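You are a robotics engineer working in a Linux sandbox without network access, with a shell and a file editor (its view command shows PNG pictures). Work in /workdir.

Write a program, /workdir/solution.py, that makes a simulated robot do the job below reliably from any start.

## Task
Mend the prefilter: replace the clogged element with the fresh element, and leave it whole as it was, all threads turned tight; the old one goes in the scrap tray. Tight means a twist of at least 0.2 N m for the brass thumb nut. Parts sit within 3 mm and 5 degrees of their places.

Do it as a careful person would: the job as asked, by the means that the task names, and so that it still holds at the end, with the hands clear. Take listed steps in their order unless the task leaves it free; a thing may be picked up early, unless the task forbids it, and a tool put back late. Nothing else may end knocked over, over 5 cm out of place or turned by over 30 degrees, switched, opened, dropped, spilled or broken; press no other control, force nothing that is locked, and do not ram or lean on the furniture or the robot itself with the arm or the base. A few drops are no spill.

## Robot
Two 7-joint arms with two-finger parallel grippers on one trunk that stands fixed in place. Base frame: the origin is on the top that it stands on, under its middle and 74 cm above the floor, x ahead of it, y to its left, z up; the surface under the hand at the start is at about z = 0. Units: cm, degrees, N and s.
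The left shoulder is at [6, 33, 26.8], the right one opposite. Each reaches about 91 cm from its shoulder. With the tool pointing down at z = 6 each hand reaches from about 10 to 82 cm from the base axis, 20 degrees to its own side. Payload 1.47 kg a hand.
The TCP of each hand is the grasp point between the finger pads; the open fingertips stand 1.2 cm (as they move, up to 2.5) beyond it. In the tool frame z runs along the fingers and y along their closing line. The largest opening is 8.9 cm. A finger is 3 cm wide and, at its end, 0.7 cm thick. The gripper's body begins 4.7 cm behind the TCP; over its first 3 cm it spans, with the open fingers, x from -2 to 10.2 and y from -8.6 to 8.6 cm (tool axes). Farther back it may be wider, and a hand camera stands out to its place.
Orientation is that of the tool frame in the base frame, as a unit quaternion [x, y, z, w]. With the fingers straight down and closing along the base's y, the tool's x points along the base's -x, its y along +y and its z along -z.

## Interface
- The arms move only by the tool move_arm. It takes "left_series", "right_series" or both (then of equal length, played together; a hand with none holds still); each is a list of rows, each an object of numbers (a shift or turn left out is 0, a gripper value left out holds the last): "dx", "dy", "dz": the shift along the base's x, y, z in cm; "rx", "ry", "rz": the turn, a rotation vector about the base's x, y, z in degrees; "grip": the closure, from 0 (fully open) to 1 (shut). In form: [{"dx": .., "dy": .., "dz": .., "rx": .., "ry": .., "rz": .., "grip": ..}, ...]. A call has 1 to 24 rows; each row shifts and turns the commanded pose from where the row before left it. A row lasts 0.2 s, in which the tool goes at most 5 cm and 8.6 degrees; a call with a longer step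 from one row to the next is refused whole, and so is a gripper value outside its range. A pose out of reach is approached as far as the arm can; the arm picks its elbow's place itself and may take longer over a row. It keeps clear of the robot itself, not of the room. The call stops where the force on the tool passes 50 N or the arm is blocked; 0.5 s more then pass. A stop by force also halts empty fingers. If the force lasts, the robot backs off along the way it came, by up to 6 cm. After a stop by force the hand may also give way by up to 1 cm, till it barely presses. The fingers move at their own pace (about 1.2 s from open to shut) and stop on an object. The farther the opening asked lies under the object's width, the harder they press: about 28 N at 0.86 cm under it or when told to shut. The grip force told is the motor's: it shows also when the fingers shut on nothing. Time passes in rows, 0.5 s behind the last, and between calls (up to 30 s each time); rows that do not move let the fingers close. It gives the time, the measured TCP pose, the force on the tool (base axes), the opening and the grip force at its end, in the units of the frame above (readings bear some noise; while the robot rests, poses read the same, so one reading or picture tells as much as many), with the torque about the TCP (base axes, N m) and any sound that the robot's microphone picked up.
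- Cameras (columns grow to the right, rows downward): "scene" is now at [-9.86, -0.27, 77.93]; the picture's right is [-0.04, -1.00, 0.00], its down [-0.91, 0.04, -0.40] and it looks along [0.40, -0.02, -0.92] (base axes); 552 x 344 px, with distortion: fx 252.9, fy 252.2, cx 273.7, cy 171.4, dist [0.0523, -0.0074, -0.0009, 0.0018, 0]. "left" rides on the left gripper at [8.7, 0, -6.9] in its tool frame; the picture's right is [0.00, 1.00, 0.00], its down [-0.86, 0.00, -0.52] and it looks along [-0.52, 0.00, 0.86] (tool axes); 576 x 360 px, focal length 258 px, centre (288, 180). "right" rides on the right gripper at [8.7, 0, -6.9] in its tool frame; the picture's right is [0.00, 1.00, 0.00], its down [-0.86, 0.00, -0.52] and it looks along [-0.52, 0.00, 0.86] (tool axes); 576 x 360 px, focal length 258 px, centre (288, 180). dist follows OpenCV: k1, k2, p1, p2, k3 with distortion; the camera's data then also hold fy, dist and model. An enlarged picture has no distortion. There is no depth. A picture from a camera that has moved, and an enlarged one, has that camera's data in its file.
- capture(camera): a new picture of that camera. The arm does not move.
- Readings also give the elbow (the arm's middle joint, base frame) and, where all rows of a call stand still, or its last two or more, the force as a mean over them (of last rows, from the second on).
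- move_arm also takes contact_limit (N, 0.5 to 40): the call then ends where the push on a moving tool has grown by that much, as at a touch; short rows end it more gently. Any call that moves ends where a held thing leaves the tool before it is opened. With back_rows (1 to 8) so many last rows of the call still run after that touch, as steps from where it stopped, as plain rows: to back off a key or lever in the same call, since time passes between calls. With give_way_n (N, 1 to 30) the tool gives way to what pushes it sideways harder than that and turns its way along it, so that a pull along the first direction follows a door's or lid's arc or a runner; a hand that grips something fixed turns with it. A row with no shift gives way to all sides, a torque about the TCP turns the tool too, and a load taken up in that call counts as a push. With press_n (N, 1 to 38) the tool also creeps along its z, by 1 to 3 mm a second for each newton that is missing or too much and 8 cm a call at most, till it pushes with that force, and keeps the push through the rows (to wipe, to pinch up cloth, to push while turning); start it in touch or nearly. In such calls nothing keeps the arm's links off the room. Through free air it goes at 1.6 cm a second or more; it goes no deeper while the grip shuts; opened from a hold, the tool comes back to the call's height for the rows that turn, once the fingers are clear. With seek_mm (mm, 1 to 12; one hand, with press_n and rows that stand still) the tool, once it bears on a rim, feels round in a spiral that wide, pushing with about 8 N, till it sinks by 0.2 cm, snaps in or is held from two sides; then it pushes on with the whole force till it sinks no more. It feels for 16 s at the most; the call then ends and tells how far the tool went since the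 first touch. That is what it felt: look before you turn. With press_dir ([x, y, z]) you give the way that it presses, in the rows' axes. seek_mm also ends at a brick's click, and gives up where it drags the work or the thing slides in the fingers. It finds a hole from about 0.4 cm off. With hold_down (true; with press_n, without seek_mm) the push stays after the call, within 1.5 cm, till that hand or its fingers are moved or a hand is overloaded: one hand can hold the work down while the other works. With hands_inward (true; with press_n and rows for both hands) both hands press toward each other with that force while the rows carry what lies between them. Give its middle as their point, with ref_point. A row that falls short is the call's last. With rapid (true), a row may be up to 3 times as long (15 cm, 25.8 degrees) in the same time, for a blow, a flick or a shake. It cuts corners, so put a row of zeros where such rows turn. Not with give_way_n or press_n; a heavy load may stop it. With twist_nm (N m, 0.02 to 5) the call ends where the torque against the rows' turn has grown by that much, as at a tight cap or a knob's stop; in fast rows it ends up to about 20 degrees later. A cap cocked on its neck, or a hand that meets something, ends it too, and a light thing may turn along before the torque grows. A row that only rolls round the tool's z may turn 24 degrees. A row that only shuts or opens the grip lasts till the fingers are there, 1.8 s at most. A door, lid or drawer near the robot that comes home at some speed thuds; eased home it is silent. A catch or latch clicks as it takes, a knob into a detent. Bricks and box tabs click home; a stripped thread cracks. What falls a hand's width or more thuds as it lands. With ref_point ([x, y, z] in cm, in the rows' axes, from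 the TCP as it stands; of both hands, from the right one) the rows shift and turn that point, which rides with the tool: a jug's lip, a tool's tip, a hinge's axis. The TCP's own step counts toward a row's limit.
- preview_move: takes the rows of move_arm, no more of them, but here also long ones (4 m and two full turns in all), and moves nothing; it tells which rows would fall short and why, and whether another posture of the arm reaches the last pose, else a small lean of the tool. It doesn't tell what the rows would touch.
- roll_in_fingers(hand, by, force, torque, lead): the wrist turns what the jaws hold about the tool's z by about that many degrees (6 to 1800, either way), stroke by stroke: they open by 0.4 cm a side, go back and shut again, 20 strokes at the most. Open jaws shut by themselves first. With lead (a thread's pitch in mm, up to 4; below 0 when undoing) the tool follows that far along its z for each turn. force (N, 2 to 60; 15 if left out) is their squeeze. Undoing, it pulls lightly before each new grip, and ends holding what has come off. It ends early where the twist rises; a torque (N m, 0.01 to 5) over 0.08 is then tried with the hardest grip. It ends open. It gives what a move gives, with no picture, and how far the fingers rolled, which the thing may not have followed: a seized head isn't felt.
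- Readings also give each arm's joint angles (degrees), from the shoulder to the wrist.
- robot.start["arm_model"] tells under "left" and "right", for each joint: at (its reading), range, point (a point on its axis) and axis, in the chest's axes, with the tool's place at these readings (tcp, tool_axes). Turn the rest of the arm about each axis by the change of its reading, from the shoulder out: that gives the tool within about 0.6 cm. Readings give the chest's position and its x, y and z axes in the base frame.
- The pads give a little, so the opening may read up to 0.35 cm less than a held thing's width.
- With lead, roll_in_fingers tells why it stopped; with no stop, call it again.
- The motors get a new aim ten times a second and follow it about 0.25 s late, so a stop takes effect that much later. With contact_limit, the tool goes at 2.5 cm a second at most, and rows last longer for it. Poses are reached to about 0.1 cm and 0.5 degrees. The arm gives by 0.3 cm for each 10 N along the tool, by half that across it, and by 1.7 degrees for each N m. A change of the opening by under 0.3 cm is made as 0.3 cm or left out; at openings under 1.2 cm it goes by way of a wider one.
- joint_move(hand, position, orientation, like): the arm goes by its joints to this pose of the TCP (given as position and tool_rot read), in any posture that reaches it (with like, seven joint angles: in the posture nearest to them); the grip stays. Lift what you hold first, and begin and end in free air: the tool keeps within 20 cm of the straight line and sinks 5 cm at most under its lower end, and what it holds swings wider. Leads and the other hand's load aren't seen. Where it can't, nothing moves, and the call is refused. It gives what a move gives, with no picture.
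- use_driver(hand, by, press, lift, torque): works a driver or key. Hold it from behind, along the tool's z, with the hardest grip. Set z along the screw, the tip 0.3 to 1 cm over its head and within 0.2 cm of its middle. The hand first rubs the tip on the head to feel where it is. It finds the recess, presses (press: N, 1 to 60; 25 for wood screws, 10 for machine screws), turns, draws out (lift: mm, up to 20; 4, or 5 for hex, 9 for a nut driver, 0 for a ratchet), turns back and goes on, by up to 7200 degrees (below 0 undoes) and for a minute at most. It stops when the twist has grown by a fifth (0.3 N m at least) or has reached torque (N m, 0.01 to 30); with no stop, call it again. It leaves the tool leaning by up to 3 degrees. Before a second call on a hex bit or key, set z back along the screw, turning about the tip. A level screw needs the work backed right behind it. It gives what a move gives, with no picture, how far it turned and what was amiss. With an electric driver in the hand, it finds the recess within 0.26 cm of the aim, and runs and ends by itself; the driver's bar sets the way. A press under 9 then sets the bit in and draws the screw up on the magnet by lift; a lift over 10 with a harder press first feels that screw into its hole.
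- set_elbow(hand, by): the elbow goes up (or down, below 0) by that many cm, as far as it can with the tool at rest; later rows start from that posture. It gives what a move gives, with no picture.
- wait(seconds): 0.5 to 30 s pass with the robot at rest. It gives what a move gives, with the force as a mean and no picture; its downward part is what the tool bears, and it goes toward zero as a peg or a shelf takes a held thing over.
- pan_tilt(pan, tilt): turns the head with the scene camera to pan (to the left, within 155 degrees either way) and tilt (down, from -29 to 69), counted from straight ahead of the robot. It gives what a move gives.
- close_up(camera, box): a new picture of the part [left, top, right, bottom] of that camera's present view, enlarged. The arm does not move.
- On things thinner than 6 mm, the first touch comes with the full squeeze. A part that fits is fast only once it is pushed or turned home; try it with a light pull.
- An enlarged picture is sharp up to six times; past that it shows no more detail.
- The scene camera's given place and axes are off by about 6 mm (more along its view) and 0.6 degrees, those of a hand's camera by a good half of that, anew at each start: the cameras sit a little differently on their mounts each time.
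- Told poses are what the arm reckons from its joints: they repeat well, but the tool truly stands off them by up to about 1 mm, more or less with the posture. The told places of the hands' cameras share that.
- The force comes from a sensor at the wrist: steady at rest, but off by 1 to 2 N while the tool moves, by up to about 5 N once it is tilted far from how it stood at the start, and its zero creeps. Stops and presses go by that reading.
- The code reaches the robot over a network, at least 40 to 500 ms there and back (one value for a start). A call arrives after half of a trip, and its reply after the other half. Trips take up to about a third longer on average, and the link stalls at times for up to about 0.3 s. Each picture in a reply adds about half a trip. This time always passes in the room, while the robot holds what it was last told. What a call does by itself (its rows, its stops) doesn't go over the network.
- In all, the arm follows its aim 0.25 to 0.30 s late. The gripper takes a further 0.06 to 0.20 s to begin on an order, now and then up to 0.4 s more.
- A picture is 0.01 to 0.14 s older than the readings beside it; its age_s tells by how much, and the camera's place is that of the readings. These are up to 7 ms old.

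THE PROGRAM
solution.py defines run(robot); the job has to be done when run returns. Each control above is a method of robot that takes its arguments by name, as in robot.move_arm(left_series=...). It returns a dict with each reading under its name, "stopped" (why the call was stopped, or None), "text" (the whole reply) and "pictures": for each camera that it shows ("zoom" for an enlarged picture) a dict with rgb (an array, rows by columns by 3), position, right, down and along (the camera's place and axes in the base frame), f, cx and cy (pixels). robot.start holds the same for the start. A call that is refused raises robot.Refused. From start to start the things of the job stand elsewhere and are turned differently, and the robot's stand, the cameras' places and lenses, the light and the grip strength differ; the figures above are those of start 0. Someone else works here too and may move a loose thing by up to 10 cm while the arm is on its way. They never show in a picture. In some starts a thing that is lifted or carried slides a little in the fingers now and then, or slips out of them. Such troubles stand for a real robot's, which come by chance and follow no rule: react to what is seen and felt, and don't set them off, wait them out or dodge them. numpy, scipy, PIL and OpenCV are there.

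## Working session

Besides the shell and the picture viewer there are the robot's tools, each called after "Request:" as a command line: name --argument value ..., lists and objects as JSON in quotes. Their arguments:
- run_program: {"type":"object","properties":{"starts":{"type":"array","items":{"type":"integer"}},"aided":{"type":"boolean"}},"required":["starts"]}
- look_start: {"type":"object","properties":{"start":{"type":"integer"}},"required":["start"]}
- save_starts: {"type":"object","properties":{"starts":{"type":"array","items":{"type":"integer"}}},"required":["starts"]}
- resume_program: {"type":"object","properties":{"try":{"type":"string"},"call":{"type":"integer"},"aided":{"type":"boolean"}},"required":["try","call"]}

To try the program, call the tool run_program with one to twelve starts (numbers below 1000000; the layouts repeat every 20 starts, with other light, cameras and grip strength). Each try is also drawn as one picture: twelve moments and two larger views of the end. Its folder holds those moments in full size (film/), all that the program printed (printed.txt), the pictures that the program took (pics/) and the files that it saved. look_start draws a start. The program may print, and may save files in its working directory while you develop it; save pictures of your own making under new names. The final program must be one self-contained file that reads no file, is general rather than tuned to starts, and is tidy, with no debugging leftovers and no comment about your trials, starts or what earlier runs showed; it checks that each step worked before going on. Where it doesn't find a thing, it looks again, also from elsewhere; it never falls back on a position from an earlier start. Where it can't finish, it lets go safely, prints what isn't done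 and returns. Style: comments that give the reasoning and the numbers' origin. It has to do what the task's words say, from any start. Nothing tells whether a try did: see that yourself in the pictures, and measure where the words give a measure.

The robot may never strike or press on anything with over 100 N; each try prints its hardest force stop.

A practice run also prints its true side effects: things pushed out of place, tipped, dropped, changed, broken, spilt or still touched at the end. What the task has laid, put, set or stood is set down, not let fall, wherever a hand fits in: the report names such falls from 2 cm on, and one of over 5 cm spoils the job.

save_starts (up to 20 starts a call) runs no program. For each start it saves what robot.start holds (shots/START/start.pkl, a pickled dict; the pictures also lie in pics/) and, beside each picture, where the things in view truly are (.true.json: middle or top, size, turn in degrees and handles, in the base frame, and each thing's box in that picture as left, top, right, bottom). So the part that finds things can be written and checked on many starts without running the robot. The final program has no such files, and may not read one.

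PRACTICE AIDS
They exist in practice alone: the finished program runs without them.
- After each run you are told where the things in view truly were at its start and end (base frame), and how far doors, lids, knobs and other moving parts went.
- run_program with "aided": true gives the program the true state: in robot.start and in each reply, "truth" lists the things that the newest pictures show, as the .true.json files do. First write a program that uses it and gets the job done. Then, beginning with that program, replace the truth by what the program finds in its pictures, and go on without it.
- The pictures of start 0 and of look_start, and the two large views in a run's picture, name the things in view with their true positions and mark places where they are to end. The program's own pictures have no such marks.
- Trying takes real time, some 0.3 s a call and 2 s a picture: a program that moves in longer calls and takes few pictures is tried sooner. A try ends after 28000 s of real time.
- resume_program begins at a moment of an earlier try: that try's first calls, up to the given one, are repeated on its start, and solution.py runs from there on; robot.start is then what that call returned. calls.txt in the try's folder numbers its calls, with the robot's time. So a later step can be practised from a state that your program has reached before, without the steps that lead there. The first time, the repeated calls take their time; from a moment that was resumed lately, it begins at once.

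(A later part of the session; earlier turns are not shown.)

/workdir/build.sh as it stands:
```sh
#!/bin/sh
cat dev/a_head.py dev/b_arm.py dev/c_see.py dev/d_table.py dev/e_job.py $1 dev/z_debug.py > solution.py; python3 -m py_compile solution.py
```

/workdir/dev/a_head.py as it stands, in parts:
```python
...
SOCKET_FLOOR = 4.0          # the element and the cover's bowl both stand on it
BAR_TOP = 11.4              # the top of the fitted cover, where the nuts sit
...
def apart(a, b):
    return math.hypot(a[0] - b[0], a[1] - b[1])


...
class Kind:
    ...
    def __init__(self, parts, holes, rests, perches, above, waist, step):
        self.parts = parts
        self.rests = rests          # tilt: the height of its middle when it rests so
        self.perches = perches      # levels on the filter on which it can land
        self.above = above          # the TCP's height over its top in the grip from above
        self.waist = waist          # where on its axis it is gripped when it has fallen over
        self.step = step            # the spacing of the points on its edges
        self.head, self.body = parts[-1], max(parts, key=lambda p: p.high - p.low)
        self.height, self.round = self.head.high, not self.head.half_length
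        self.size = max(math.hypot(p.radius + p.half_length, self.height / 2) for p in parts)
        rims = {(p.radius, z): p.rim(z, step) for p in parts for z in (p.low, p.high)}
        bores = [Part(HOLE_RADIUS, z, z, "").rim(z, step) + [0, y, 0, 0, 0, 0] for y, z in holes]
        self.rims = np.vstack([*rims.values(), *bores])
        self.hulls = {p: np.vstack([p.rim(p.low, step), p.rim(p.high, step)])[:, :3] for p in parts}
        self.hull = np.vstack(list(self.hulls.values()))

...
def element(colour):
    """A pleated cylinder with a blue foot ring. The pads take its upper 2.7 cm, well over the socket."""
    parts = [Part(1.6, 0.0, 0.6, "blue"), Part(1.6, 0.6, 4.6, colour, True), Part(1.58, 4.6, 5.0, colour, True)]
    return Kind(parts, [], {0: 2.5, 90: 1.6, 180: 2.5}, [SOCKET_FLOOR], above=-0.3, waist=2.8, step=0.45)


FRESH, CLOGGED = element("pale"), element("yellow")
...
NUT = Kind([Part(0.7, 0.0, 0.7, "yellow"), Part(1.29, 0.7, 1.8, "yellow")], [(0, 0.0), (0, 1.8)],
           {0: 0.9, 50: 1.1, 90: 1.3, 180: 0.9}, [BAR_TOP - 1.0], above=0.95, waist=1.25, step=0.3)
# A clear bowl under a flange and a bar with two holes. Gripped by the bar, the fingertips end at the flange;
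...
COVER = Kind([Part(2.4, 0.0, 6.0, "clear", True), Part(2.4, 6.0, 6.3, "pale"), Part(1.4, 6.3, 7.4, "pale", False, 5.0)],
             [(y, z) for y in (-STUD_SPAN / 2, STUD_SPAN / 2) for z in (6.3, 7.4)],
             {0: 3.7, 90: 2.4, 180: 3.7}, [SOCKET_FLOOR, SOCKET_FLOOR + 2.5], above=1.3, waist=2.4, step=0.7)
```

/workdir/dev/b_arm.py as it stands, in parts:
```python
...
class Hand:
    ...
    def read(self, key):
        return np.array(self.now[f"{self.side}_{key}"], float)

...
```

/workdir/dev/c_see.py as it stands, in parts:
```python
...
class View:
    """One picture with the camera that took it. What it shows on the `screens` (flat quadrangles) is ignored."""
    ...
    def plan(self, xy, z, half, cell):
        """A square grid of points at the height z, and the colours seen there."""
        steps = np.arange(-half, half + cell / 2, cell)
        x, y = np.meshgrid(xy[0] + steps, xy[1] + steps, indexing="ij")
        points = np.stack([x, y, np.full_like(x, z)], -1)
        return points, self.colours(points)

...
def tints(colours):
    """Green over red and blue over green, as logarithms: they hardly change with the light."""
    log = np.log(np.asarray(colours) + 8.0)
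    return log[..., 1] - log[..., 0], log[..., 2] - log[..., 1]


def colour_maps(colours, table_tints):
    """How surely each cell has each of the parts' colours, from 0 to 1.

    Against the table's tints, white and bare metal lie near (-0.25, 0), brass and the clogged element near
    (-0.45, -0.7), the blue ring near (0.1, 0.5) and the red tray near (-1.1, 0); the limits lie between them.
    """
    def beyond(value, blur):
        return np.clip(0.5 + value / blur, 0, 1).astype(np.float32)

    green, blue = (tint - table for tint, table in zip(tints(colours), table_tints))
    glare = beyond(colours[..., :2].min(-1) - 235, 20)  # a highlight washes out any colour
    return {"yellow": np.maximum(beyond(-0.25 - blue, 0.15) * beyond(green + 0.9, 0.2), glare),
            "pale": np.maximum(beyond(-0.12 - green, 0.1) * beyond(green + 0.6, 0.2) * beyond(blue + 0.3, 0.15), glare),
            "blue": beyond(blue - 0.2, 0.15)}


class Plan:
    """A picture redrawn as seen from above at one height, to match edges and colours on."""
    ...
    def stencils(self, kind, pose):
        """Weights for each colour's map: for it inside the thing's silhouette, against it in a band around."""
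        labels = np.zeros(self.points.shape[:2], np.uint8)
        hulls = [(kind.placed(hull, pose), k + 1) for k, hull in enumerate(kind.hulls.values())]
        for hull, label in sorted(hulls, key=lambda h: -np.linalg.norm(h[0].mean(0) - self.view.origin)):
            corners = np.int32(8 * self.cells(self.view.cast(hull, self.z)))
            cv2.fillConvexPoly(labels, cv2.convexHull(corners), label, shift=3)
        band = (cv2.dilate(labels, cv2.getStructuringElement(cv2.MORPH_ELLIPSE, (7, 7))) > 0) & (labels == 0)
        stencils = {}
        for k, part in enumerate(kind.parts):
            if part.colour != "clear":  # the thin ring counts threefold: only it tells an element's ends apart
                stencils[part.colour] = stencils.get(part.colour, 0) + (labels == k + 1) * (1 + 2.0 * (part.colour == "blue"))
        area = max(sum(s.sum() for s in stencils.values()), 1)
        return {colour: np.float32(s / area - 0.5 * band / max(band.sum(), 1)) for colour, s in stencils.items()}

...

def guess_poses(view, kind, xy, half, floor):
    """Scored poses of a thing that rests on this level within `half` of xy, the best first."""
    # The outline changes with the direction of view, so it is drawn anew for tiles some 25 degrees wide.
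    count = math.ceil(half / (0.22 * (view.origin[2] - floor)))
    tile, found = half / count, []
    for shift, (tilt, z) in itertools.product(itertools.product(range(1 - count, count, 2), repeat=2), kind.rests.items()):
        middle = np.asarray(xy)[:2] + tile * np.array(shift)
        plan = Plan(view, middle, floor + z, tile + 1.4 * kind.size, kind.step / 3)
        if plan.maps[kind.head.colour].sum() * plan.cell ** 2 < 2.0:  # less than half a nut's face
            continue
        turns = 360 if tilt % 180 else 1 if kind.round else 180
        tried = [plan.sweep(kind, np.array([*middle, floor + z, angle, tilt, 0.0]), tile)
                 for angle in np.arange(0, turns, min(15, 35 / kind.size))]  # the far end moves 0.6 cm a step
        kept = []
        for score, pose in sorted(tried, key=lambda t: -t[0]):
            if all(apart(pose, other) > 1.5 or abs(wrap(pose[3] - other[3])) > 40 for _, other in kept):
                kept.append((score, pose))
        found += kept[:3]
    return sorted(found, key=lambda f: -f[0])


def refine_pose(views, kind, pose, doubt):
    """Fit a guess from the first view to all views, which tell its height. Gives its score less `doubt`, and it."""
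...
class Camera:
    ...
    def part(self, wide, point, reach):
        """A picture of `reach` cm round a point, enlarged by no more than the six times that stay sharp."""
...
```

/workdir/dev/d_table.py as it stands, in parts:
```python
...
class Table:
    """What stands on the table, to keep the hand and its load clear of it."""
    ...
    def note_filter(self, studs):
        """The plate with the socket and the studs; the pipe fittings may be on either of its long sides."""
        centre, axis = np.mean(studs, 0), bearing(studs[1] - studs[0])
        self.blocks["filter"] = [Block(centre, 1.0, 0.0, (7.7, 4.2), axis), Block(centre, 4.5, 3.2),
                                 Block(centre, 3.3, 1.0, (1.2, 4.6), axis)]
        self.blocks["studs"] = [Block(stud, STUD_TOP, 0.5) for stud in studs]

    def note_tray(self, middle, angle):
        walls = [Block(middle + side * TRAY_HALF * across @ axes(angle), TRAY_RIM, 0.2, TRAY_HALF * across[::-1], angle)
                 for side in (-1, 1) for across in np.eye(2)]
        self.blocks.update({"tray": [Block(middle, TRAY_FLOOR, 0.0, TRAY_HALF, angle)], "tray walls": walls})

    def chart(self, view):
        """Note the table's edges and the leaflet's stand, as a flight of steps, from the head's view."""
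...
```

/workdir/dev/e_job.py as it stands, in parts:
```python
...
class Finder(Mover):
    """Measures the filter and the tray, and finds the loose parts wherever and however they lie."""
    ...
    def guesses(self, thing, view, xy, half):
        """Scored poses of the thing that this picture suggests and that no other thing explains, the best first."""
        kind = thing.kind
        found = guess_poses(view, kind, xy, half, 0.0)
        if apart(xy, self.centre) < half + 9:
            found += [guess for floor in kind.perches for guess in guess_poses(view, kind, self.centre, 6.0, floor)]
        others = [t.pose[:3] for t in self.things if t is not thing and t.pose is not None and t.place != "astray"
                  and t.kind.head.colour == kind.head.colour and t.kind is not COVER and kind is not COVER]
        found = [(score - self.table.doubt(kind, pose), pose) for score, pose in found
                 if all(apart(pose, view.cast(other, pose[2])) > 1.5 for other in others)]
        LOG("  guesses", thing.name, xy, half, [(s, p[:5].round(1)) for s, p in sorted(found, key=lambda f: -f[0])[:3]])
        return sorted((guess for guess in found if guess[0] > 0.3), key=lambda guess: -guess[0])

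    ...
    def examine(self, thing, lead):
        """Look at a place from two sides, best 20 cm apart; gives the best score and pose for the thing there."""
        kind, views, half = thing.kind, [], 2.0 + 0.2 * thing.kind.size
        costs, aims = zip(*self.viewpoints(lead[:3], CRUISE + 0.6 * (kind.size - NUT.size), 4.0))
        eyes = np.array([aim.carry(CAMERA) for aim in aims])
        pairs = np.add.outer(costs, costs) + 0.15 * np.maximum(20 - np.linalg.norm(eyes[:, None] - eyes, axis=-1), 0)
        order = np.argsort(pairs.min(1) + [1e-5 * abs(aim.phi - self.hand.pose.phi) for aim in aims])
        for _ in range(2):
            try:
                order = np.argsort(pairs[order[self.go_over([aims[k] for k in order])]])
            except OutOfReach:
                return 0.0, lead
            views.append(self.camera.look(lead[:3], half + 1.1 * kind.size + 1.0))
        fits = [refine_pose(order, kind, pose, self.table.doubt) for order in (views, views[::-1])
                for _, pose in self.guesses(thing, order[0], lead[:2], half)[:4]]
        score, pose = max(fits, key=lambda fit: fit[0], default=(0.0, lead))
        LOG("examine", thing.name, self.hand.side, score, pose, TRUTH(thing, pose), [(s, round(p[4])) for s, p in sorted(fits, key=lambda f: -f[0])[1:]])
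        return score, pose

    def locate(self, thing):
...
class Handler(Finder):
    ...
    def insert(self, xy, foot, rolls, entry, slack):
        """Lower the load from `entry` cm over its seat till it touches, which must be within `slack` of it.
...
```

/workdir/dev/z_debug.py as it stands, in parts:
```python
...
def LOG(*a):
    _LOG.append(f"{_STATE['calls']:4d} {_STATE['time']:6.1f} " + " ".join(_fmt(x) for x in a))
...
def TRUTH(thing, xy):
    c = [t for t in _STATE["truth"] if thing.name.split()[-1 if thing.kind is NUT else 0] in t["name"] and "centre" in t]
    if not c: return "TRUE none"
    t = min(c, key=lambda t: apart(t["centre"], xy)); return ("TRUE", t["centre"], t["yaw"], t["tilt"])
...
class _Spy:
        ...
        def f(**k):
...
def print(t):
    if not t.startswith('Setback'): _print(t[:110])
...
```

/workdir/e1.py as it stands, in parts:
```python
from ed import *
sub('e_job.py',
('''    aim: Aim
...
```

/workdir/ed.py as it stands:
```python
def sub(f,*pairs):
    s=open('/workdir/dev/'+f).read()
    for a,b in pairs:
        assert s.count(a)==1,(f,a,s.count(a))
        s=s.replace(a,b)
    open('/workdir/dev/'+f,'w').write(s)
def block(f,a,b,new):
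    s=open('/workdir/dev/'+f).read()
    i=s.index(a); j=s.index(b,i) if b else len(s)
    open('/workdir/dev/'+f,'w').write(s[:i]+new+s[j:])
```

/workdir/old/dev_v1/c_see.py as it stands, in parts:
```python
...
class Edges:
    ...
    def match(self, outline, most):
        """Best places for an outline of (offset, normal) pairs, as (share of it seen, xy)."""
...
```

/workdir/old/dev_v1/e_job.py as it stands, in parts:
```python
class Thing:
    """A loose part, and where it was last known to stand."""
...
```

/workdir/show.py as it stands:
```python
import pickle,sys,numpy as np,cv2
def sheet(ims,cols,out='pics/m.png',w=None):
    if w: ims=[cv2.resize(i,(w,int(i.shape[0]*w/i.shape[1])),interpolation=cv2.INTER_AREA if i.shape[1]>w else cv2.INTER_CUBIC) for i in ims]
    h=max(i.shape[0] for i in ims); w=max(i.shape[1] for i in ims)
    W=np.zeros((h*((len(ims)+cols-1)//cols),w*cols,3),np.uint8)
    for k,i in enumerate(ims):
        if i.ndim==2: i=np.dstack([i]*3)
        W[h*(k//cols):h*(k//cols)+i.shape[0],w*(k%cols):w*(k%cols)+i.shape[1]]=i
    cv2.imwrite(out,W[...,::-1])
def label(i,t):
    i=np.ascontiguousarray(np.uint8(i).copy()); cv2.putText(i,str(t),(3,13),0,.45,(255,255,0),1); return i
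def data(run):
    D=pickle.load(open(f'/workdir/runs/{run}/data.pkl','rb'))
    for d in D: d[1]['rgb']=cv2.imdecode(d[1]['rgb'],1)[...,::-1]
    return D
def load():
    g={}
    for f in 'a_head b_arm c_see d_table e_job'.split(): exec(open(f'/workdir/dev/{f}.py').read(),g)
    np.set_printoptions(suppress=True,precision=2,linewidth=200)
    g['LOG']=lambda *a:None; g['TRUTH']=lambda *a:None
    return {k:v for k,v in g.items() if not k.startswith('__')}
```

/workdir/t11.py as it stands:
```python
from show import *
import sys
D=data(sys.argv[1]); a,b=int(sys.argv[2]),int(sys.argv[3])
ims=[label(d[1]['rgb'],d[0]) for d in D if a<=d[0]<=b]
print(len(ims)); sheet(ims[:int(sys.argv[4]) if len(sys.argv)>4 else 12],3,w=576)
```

View /workdir/pics/m.png

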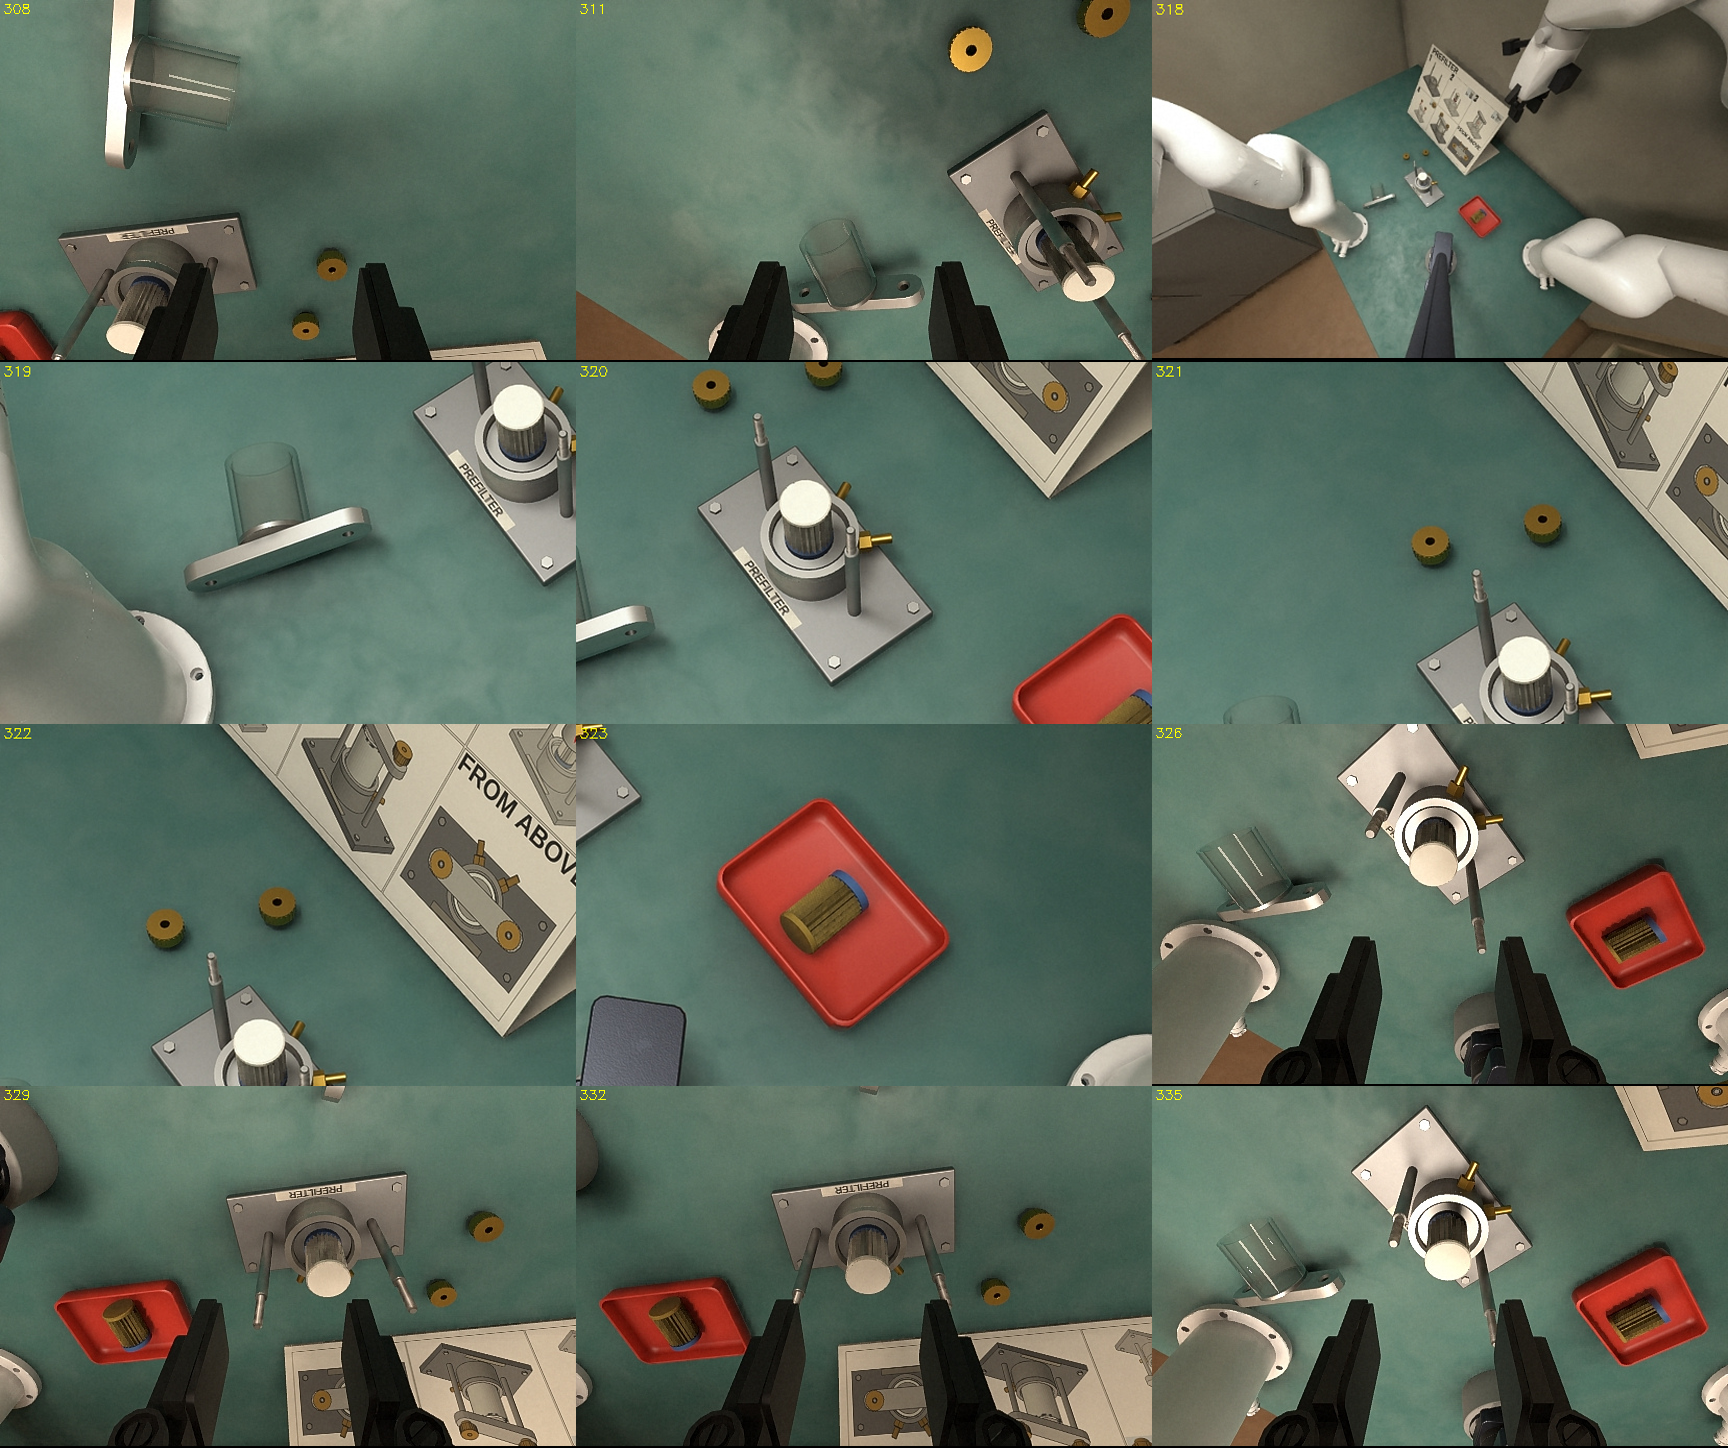

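```bash
cd /workdir && awk '$1>=1140 && $1<=1265' runs/030_start3/log.txt | grep -vE "guesses|hardest" | cut -c1-220 | head -50; python3 t11.py 030_start3 1195 1222 6
```

```text
1140 2145.6    ? preview right hand would fall short: row 2, 3, 5, 6 (row 2: the arm would meet the other arm; short by 4.1 cm and 0.0 degrees; another posture of the arm reaches the last pose)
1141 2145.6    ? preview right hand would fall short: row 6 (row 6: the arm would meet the other arm; short by 0.3 cm and 1.0 degrees; another posture of the arm reaches the last pose)
1142 2145.6    ? preview right hand would fall short: row 5 (row 5: the arm would meet the other arm; short by 1.2 cm and 19.0 degrees; another posture of the arm reaches the last pose)
1143 2145.6    ? preview right hand would fall short: row 6 (row 6: the arm would meet the other arm; short by 1.0 cm and 0.0 degrees; another posture of the arm reaches the last pose)
1144 2145.6    ? preview right hand would fall short: row 2, 3, 5, 6, 7 (row 2: the arm would meet the other arm; short by 4.1 cm and 0.0 degrees; another posture of the arm reaches the last pose)
1145 2145.6    ? preview right hand would fall short: row 6 (row 6: the arm would meet the other arm; short by 0.3 cm and 1.0 degrees; another posture of the arm reaches the last pose)
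1146 2145.6    ? preview right hand would fall short: row 5, 6, 7 (row 5: the arm would meet the other arm; short by 1.3 cm and 23.0 degrees; another posture of the arm reaches the last pose)
1147 2145.6    ? preview right hand would fall short: row 6, 7, 8 (row 6: the arm would meet the other arm; short by 2.8 cm and 0.0 degrees; another posture of the arm reaches the last pose)
1148 2145.6    ? preview right hand would fall short: row 2, 3, 5, 6, 7, 8 (row 2: the arm would meet the other arm; short by 4.0 cm and 0.0 degrees; another posture of the arm reaches the last pose)
1149 2145.6    ? preview right hand would fall short: row 6, 7, 8 (row 6: the arm would meet the other arm; short by 1.2 cm and 2.0 degrees; another posture of the arm reaches the last pose)
1150 2145.6    ? preview right hand would fall short: row 5, 6, 7, 8 (row 5: the arm would meet the other arm; short by 1.3 cm and 19.0 degrees; another posture of the arm reaches the last pose)
1151 2145.6    ? preview right hand would fall short: row 6, 7, 8, 9 (row 6: the arm would meet the other arm; short by 3.8 cm and 0.0 degrees; another posture of the arm reaches the last pose)
1152 2145.6    ? preview right hand would fall short: row 2, 3, 4, 5, 6, 7, 8, 9 (row 2: the arm would meet the other arm; short by 5.2 cm and 0.0 degrees; another posture of the arm reaches the last pose)
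1153 2145.6    ? preview right hand would fall short: row 6, 7, 8, 9 (row 6: the arm would meet the other arm; short by 1.5 cm and 3.0 degrees; another posture of the arm reaches the last pose)
1154 2145.6 go_over 2 ([21.63 26.42 3.13] 23.41 -25) z 17.62 2
1159 2165.4 grip cover 4.72 [-0.70 0.40 2.50] False 0 [69.00 58.00 -0.00 62.00 18.00 79.00 39.00]
1161 2167.9 go_over 0 ([34.00 26.34 3.12] -23.83 -25) z 17.97 2
1163 2174.5 INJECT [28.85 26.36 18.03] -25.00
1164 2175.9 TROUBLE it slipped out of the fingers
1169 2180.9    ? preview right hand would fall short: row 1 (row 1: the arm is stretched; short by 0.9 cm and 0.0 degrees; no clear posture reaches the last pose from here; it does with the tool turned by [15.0, -1.0, 0.
1170 2180.9 go_over 0 ([28.00 6.00 36.00] 60.57 0.00) z 36.00 2
1175 2187.7 go_over 0 ([32.78 25.61 20.79] -11.00 0.00) z 20.79 2
1179 2193.8 go_over 0 ([26.33 29.48 20.79] 129.00 0.00) z 20.79 2
1182 2199.8 examine cover right 0.56 [28.13 22.81 2.58 221.27 87.13 9.30] (TRUE (28.00 22.80 2.40) -50.00 90) ((0.54 90) (0.32 90) (0.31 90) (0.31 -1) (0.30 180) (0.25 -1) (0.24 -2))
1183 2199.8    ? preview right hand would fall short: row 2 (row 2: the arm would meet the other arm; short by 3.5 cm and 3.0 degrees; another posture of the arm reaches the last pose)
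1184 2199.8    ? preview right hand would fall short: row 3 (row 3: the arm would meet the other arm; short by 3.6 cm and 0.0 degrees; another posture of the arm reaches the last pose)
1185 2199.8    ? preview right hand would fall short: row 2, 3 (row 2: the arm would meet the other arm; short by 3.3 cm and 0.0 degrees; another posture of the arm reaches the last pose)
1186 2199.8 go_over 0 ([25.62 25.92 20.79] 129.00 0.00) z 20.79 3
1190 2210.2 go_over 0 ([32.08 23.44 20.79] 9.00 0.00) z 20.79 2
1192 2214.5 examine cover right 0.58 [28.21 22.54 2.38 220.11 87.67 9.30] (TRUE (28.00 22.80 2.40) -50.00 90) ((0.52 89) (0.50 90) (0.38 90) (0.36 194) (0.31 0) (0.29 0) (0.28 180))
1203 2224.3 go_over 0 ([27.64 10.36 20.79] 9.00 0.00) z 20.79 2
1206 2232.6 go_over 0 ([21.18 12.85 20.79] 129.00 0.00) z 20.79 2
1208 2236.8 examine cover right 0.50 [24.70 16.99 3.45 35.55 94.65 2.33] (TRUE (28.00 22.80 2.40) -50.00 90) ((0.47 180) (0.46 180) (0.44 177) (0.42 90) (0.42 178) (0.29 180) (0.28 90))
1209 2236.8 go_over 0 ([23.40 20.77 20.79] 109.00 0.00) z 20.79 2
1213 2248.3 go_over 0 ([28.63 16.23 20.79] -11.00 0.00) z 20.79 2
1215 2252.4 examine cover right 0.61 [23.25 18.63 2.30 40.20 92.33 -6.36] (TRUE (28.00 22.80 2.40) -50.00 90) ((0.60 92) (0.54 180) (0.47 182) (0.47 185) (0.44 180) (0.41 181) (0.41 182))
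1215 2252.4   grips ((4.52 -31 -33 90) (5.88 -31 0 0) (6.12 -31 -25 0) (6.24 -31 25 0))
1216 2252.4 go_over 0 ([22.59 18.07 3.07] 40.20 -33) z 17.62 2
1222 2277.4 grip cover 4.21 [-0.40 0.40 -0.90] False 0.00 [54.00 54.00 18.00 71.00 1.00 86.00 28.00]
1222 2277.4 TROUBLE the fingers missed the cover
1232 2295.2 go_over 0 ([22.84 22.61 20.79] 96.00 0.00) z 20.79 2
1235 2299.9 go_over 0 ([26.91 17.00 20.79] -24.00 0.00) z 20.79 2
1237 2304.8 examine cover right 0.60 [23.25 18.63 2.40 40.20 94.65 2.33] (TRUE (28.00 22.80 2.40) -50.00 90) ((0.60 92) (0.47 177) (0.46 181) (0.45 180) (0.45 175) (0.44 187) (0.37 181))
1248 2320.3 go_over 0 ([27.54 10.84 20.79] 16.00 0.00) z 20.79 2
1251 2328.9 go_over 0 ([20.82 12.52 20.79] 136.00 0.00) z 20.79 2
1253 2333.2 examine cover right 0.45 [25.26 10.99 10.03 75.58 182.33 0.00] (TRUE (28.00 22.80 2.40) -50.00 90) ((0.43 177) (0.40 180) (0.38 92) (0.36 184) (0.34 178) (0.32 180) (0.28 92))
1253 2333.2   grips ((5.52 -31 -33 90) (5.88 -31 0 0) (6.24 -31 25 0) (7.08 -31 45 0))
1254 2333.2 go_over 0 ([22.59 18.07 3.07] 40.20 -33) z 17.62 2
1260 2358.0 grip cover 4.29 [0.40 0.40 -1.10] False 0.00 [54.00 54.00 18.00 71.00 1.00 86.00 29.00]
1260 2358.0 TROUBLE the fingers missed the cover
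10
```

View /workdir/pics/m.png

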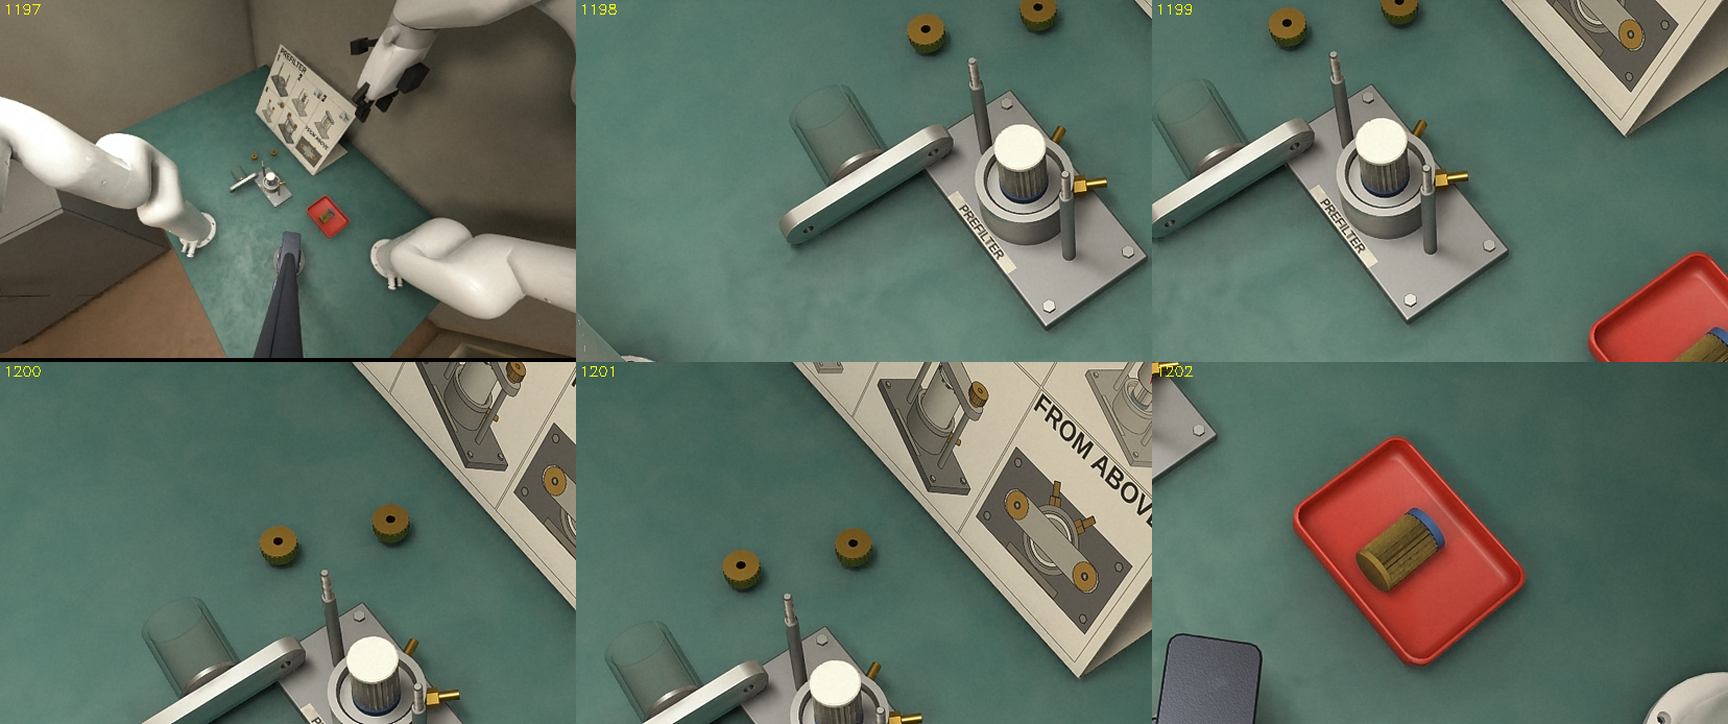

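```bash
cd /workdir && cat > ds.py <<'E'
"""collect all examines from logged runs into one dataset"""
import glob,re,pickle,os,numpy as np
n=lambda s:[float(x) for x in re.findall(r'-?\d+\.?\d*',s)]
out=[]
for d in sorted(glob.glob('runs/0[2-9]*')):
    if int(d[5:8])<25 or not os.path.exists(d+'/data.pkl'): continue
    L=open(d+'/log.txt').read().split('\n'); D=pickle.load(open(d+'/data.pkl','rb'))
    st={}; last=None
    for k,l in enumerate(L):
        m=re.match(r'\s*(\d+)\s+([\d.]+)\s+(.*)',l)
        if not m: continue
        c,r=int(m[1]),m[3]
        if r.startswith('studs'): v=n(r); st['studs']=[np.array(v[:2]),np.array(v[2:4])]
        if r.startswith('tray'): v=n(r); st['tray']=(np.array(v[:2]),v[2])
        if r.startswith('leaflet'): st['leaflet']=n(r)
        a=re.match(r'examine (.*?) (?:(left|right) )?(-?[\d.]+) \[(.*?)\] (.*)',r)
        if a:
            views=[x for x in D if x[0]<=c][-2:]
            g=[x for x in L[max(0,k-3):k] if 'guesses' in x and x.split()[0]==str(c)]
            lead=n(g[0].split('[')[1].split(']')[0]) if g else n(a[4])[:2]
            out.append(dict(run=d[5:],call=c,name=a[1],score=float(a[3]),pose=n(a[4]),lead=lead,views=[v[1] for v in views],truth=views[0][2]+views[1][2],st=dict(st),
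                 head=[x[1] for x in D if x[1]['dist'] is not None][0]))
pickle.dump(out,open('ds.pkl','wb'))
import collections; print(collections.Counter(o['name'] for o in out))
print(out[5]['truth'][0])
E
python3 ds.py
cat > t12.py <<'E'
from show import *
globals().update(load())
S=pickle.load(open('ds.pkl','rb'))
def dec(p): p=dict(p); p['rgb']=cv2.imdecode(p['rgb'],1)[...,::-1]; return p
seen=set(); ims=[]
for o in S:
    if o['name']!='cover': continue
    t=[t for t in o['truth'] if 'cover' in t['name'] and 'centre' in t]
    if not t or t[0]['tilt']<30 or apart(t[0]['centre'],o['lead'])>6: continue
    key=(o['run'],tuple(np.round(t[0]['centre'])))
    if key in seen: continue
    seen.add(key); print(o['run'],o['call'],o['score'],t[0]['centre'],t[0]['tilt'])
    for p in o['views']:
        v=View(dec(p),[]); pts,col=v.plan(t[0]['centre'],2.4,9,0.1)
        g,b=tints(cv2.GaussianBlur(col,(0,0),1.5))
        ims+=[np.uint8(col),np.uint8(np.clip(128-(g-v.table_tints[0])*600,0,255))]
print(len(ims)); sheet(ims[:48],8)
E
python3 t12.py
```

```text
Traceback (most recent call last):
  File "/workdir/ds.py", line 20, in <module>
    lead=n(g[0].split('[')[1].split(']')[0]) if g else n(a[4])[:2]
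           ~~~~~~~~~~~~~~~^^^
IndexError: list index out of range
Traceback (most recent call last):
  File "/workdir/t12.py", line 3, in <module>
    S=pickle.load(open('ds.pkl','rb'))
                  ~~~~^^^^^^^^^^^^^^^
FileNotFoundError: [Errno 2] No such file or directory: 'ds.pkl'
```

View /workdir/pics/m.png

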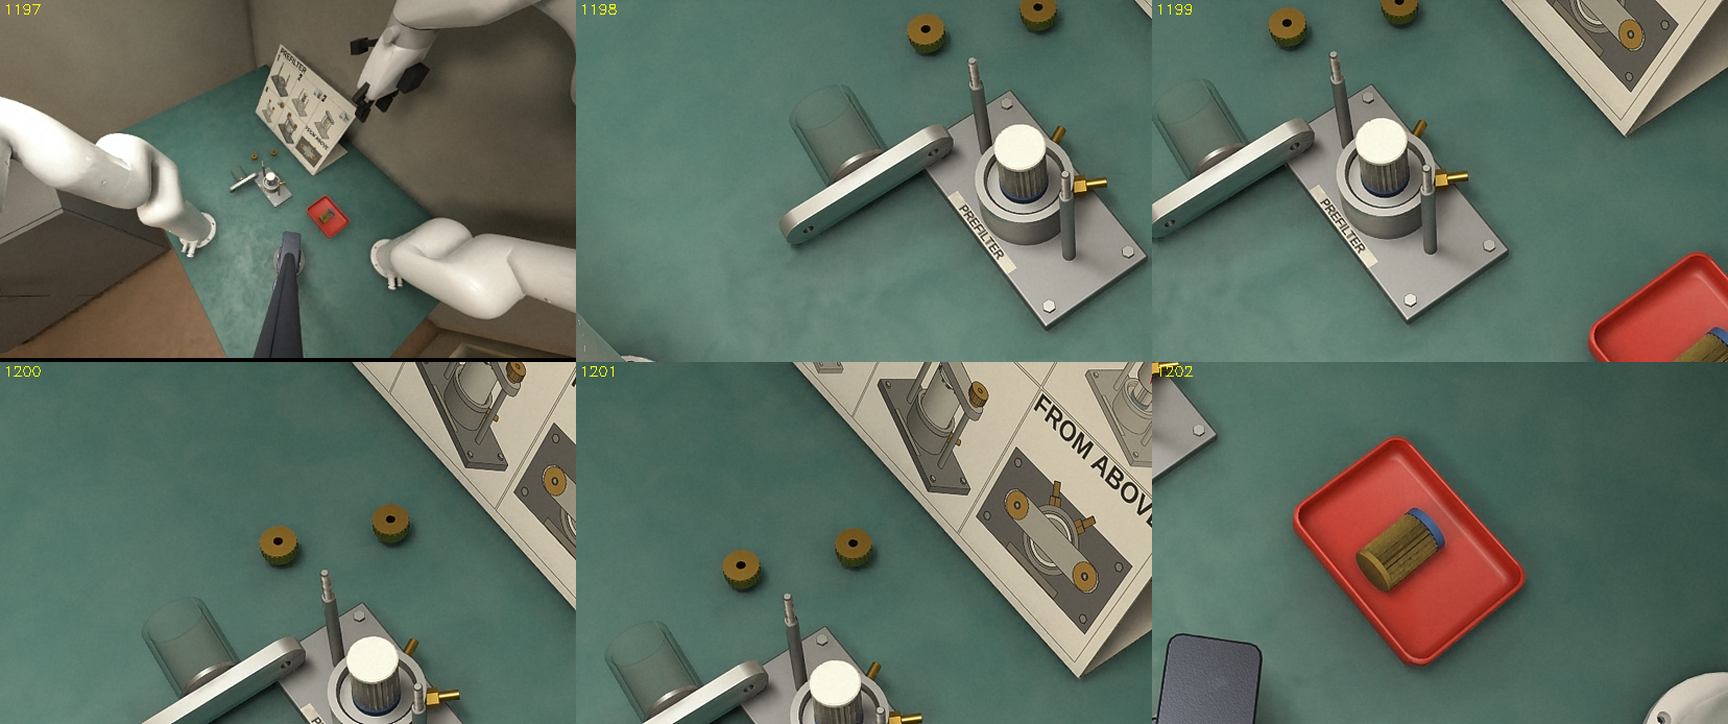

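```bash
cd /workdir && sed -i "s/if 'guesses' in x and x.split()\[0\]==str(c)\]/if 'guesses' in x and '[' in x and x.split()[0]==str(c)]/" ds.py && python3 ds.py && python3 t12.py
```

```text
Counter({'cover': 301, 'first nut': 117, 'fresh element': 83, 'clogged element': 39, 'second nut': 24})
{'name': 'fresh element', 'centre': [26.5, 10.3, 6.5], 'size': [3.2, 3.2, 5.0], 'yaw': -140.0, 'tilt': 0, 'foot_top_z': [4.0, 9.0]}
026_start10 240 0.58 [35.6, 7.9, 2.4] 90
030_start10 213 0.72 [37.1, -3.8, 3.7] 180
030_start3 457 0.51 [20.0, 26.2, 2.4] 90
030_start3 1182 0.56 [28.0, 22.8, 2.4] 90
16
```

View /workdir/pics/m.png

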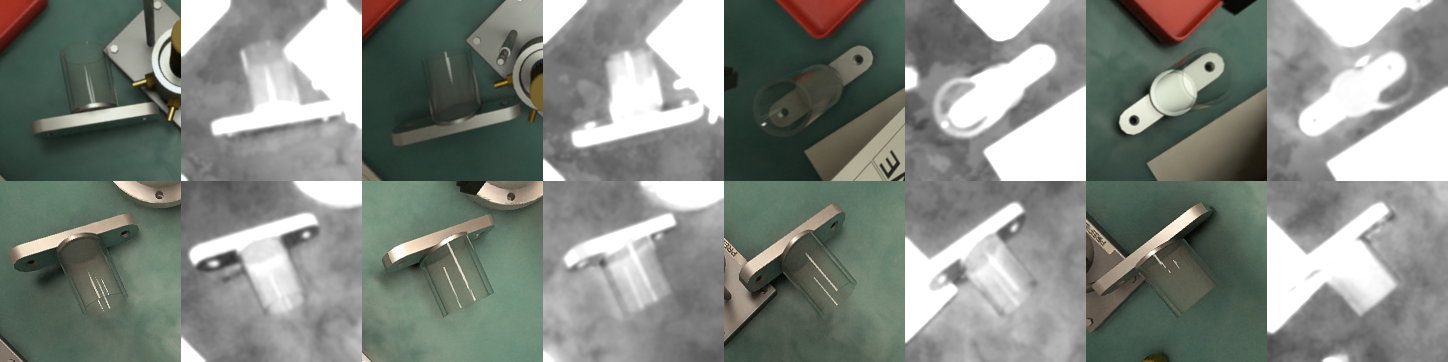

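```bash
cd /workdir && python3 - <<'E'
from ed import *
sub('c_see.py',
('''    return {"yellow": np.maximum(beyond(-0.25 - blue, 0.15) * beyond(green + 0.9, 0.2), glare),
            "pale": np.maximum(beyond(-0.12 - green, 0.1) * beyond(green + 0.6, 0.2) * beyond(blue + 0.3, 0.15), glare),
            "blue": beyond(blue - 0.2, 0.15)}''',
'''    plain = beyond(green + 0.6, 0.2) * beyond(blue + 0.3, 0.15)
    return {"yellow": np.maximum(beyond(-0.25 - blue, 0.15) * beyond(green + 0.9, 0.2), glare),
            "pale": np.maximum(beyond(-0.12 - green, 0.1) * plain, glare),
            "clear": np.maximum(beyond(-0.07 - green, 0.08) * plain, glare),
            "blue": beyond(blue - 0.2, 0.15)}'''),
('''        for k, part in enumerate(kind.parts):
            if part.colour != "clear":  # the thin ring counts threefold: only it tells an element's ends apart
                stencils[part.colour] = stencils.get(part.colour, 0) + (labels == k + 1) * (1 + 2.0 * (part.colour == "blue"))
        area = max(sum(s.sum() for s in stencils.values()), 1)
        return {colour: np.float32(s / area - 0.5 * band / max(band.sum(), 1)) for colour, s in stencils.items()}''',
'''        for k, part in enumerate(kind.parts):   # the thin ring counts threefold: only it tells an element's ends apart
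            stencils[part.colour] = stencils.get(part.colour, 0) + (labels == k + 1) * (1 + 2.0 * (part.colour == "blue"))
        area = max(sum(s.sum() for s in stencils.values()), 1)
        return {colour: np.float32(s / area - 0.5 * (colour != "clear") * band / max(band.sum(), 1)) for colour, s in stencils.items()}'''))
E
cat > ev.py <<'E'
"""re-run the fits of logged examines: ev.py name [max]"""
from show import *
import multiprocessing as mp, types
G=load(); globals().update(G)
S=pickle.load(open('ds.pkl','rb'))
def dec(p): p=dict(p); p['rgb']=cv2.imdecode(p['rgb'],1)[...,::-1]; return p
KIND={'cover':COVER,'nut':NUT,'fresh':FRESH,'clogged':CLOGGED}
def key(name): return 'nut' if 'nut' in name else name.split()[0]
tabs={}
def table(o):
    if o['run'] not in tabs:
        T=Table(); T.chart(View(dec(o['head']),T.screens)); T.note_filter(o['st']['studs']); tabs[o['run']]=T
    T=tabs[o['run']]; T.note_tray(*o['st']['tray']); return T
def one(i):
    o=S[i]; T=table(o); kind=KIND[key(o['name'])]
    F=Finder.__new__(Finder); F.table=T; F.studs=o['st']['studs']
    thing=Thing(o['name'],kind,'astray'); F.things=[thing]
    tr=[t for t in o['truth'] if key(o['name']) in t['name'] and 'centre' in t]
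    views=[View(dec(p),T.screens) for p in o['views']]
    z=min([t['centre'][2] for t in tr if apart(t['centre'],o['lead'])<4] or [o['pose'][2]])
    score,pose=F.fit(thing,views,np.array([*o['lead'],z,0,0,0]))
    t=min(tr,key=lambda t:apart(t['centre'],pose)) if tr else None
    e=np.linalg.norm(pose[:3]-t['centre']) if t else 99
    return i,score,pose,e,t
if __name__=='__main__':
    idx=[];seen={}
    for i,o in enumerate(S):
        if key(o['name'])!=sys.argv[1] or 'tray' not in o['st']: continue
        k=(o['run'],tuple(np.round(np.array(o['lead'])/3)))
        seen[k]=seen.get(k,0)+1
        if seen[k]<=1: idx.append(i)
    print(len(idx))
    with mp.Pool(2) as P: R=P.map(one,idx,chunksize=4)
    pickle.dump(R,open('ev.pkl','wb'))
    good=[r for r in R if r[3]<.7 and abs(abs(r[2][4])-r[4]['tilt'])<20]; bad=[r for r in R if not any(r is g for g in good)]
    print('TRUE',' '.join(f"{r[1]:.2f}/{S[r[0]]['score']:.2f}"+(f"t{r[4]['tilt']}" if r[4]['tilt']>3 else '')+(f"z{r[2][2]:.0f}" if r[2][2]>4.2 else '') for r in sorted(good,key=lambda r:r[1])))
    for r in sorted(bad,key=lambda r:-r[1])[:12]: o=S[r[0]]; print(f"junk {r[0]} {o['run']} {o['call']} {r[1]:.2f}/{o['score']:.2f}",r[2].round(1),r[4] and (r[4]['centre'],r[4]['tilt']),'lead',o['lead'])
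E
python3 - <<'E'
import sys; sys.path.insert(0,'/workdir')
from ed import *
sub('e_job.py',
('''        fits = [refine_pose(order, kind, pose, self.table.doubt) for order in (views, views[::-1])
                for _, pose in self.guesses(thing, order[0], lead[:2], half)[:4]]
        score, pose = max(fits, key=lambda fit: fit[0], default=(0.0, lead))
        LOG("examine", thing.name, self.hand.side, score, pose, TRUTH(thing, pose), [(s, round(p[4])) for s, p in sorted(fits, key=lambda f: -f[0])[1:]])
        return score, pose
''','''        return self.fit(thing, views, lead)

    def fit(self, thing, views, lead):
        half, fits = 2.0 + 0.2 * thing.kind.size, []
        for order in (views, views[::-1]):
            guesses = [pose for _, pose in self.guesses(thing, order[0], lead[:2], half) if apart(pose, lead) < half + 4]
            fits += [refine_pose(order, thing.kind, pose, self.table.doubt) for pose in guesses[:4]]
        score, pose = max(fits, key=lambda fit: fit[0], default=(0.0, lead))
        LOG("examine", thing.name, getattr(self, "hand", None) and self.hand.side, score, pose, TRUTH(thing, pose), [(s, round(p[4])) for s, p in sorted(fits, key=lambda f: -f[0])[1:]])
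        return score, pose
'''),
('''            found += [guess for floor in kind.perches for guess in guess_poses(view, kind, self.centre, 6.0, floor)]
''','''            found += [guess for floor, reach, tilts in kind.perches
                      for guess in guess_poses(view, kind, self.centre, reach, floor, tilts)]
'''),
("found = guess_poses(view, kind, xy, half, 0.0)","found = guess_poses(view, kind, xy, half, 0.0, kind.rests)"))
sub('c_see.py',
("def guess_poses(view, kind, xy, half, floor):","def guess_poses(view, kind, xy, half, floor, tilts):"),
('''    for shift, (tilt, z) in itertools.product(itertools.product(range(1 - count, count, 2), repeat=2), kind.rests.items()):
        middle = np.asarray(xy)[:2] + tile * np.array(shift)
        plan = Plan(view, middle, floor + z, tile + 1.4 * kind.size, kind.step / 3)''',
'''    for shift, tilt in itertools.product(itertools.product(range(1 - count, count, 2), repeat=2), tilts):
        middle, z = np.asarray(xy)[:2] + tile * np.array(shift), floor + kind.rests[tilt]
        plan = Plan(view, middle, z, tile + 1.4 * kind.size, kind.step / 3)'''),
("np.array([*middle, floor + z, angle, tilt, 0.0])","np.array([*middle, z, angle, tilt, 0.0])"))
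sub('a_head.py',
("self.perches = perches      # levels on the filter on which it can land","self.perches = perches      # where it can land on the filter: level, distance from the middle, tilts"),
("[SOCKET_FLOOR], above=-0.3","[(SOCKET_FLOOR, 3.0, (0, 90, 180))], above=-0.3"),
("[BAR_TOP - 1.0], above=0.95","[(BAR_TOP - 1.0, 6.0, (0, 50, 90, 180))], above=0.95"),
("[SOCKET_FLOOR, SOCKET_FLOOR + 2.5], above=1.3","[(SOCKET_FLOOR, 1.5, [0]), (SOCKET_FLOOR + 2.5, 1.5, [0])], above=1.3"))
E
cd /workdir && time python3 ev.py cover
```

```text
106
TRUE 0.49/0.50t90 0.50/0.69 0.55/0.51t90 0.57/0.57z8 0.59/0.56t90 0.59/0.58t90 0.60/0.59t10z8 0.61/0.70 0.62/0.63z8 0.63/0.63z8 0.64/0.64z8 0.68/0.73 0.69/0.72t180 0.69/0.74 0.73/0.77 0.73/0.78 0.74/0.78 0.76/0.78 0.76/0.80
junk 550 030_start3 1115 0.47/0.45 [27.   9.9  5.1 60.3 90.   3.5] ([20.0, 26.2, 2.4], 90) lead [30.93, 9.51]
junk 174 026_start19 206 0.46/0.46 [ 33.   20.    5.1  50.3 182.3   0. ] ([30.1, 14.0, 8.1], 10) lead [36.1, 16.7, 3.7, 42.6, 180.0]
junk 435 030_start15 1420 0.45/0.47 [ 23.1   5.5   3.  204.1  92.3  10.5] ([43.6, -18.4, 2.4], 90) lead [20.2, 0.9]
junk 175 026_start19 212 0.44/0.48 [ 32.6  19.9   4.2  50.2 180.    0. ] ([30.1, 14.0, 8.1], 10) lead [31.4, 22.0, 7.7, 61.5, 180.0]
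junk 45 026_start10 385 0.44/0.68 [ 33.1  10.7   4.1 102.8  91.8  -5.8] ([35.6, 7.9, 2.4], 90) lead [35.4, 8.3, 2.4, 9.5, 90.0]
junk 556 030_start3 1215 0.43/0.61 [26.  14.1  3.  28.9 91.7  1.2] ([28.0, 22.8, 2.4], 90) lead [24.7, 16.99]
junk 320 030_start15 461 0.43/0.41 [ 23.    5.6   3.2 203.6  92.3   3.5] ([43.6, -18.4, 2.4], 90) lead [20.97, 2.36]
junk 562 030_start3 1317 0.42/0.57 [25.8 13.2  2.9 23.  90.   6.4] ([28.0, 22.8, 2.4], 90) lead [25.09, 16.39]
junk 546 030_start3 1086 0.42/0.39 [ 27.    9.9   5.2 314.3  90.    5.8] ([20.0, 26.2, 2.4], 90) lead [22.87, 11.1]
junk 481 030_start3 413 0.42/0.47 [ 24.   10.    4.4 275.1  93.5   1.2] ([20.0, 26.2, 2.4], 90) lead [25.79, 6.94]
junk 312 030_start15 405 0.42/0.48 [23.5  7.4  7.7 79.8  0.   0. ] ([43.6, -18.4, 2.4], 90) lead [28.83, 3.0]
junk 313 030_start15 411 0.41/0.43 [22.8  7.7  3.2 79.9 90.  -0.5] ([43.6, -18.4, 2.4], 90) lead [24.03, 7.24]
real	1m39.671s
user	3m16.154s
sys	0m1.068s
```

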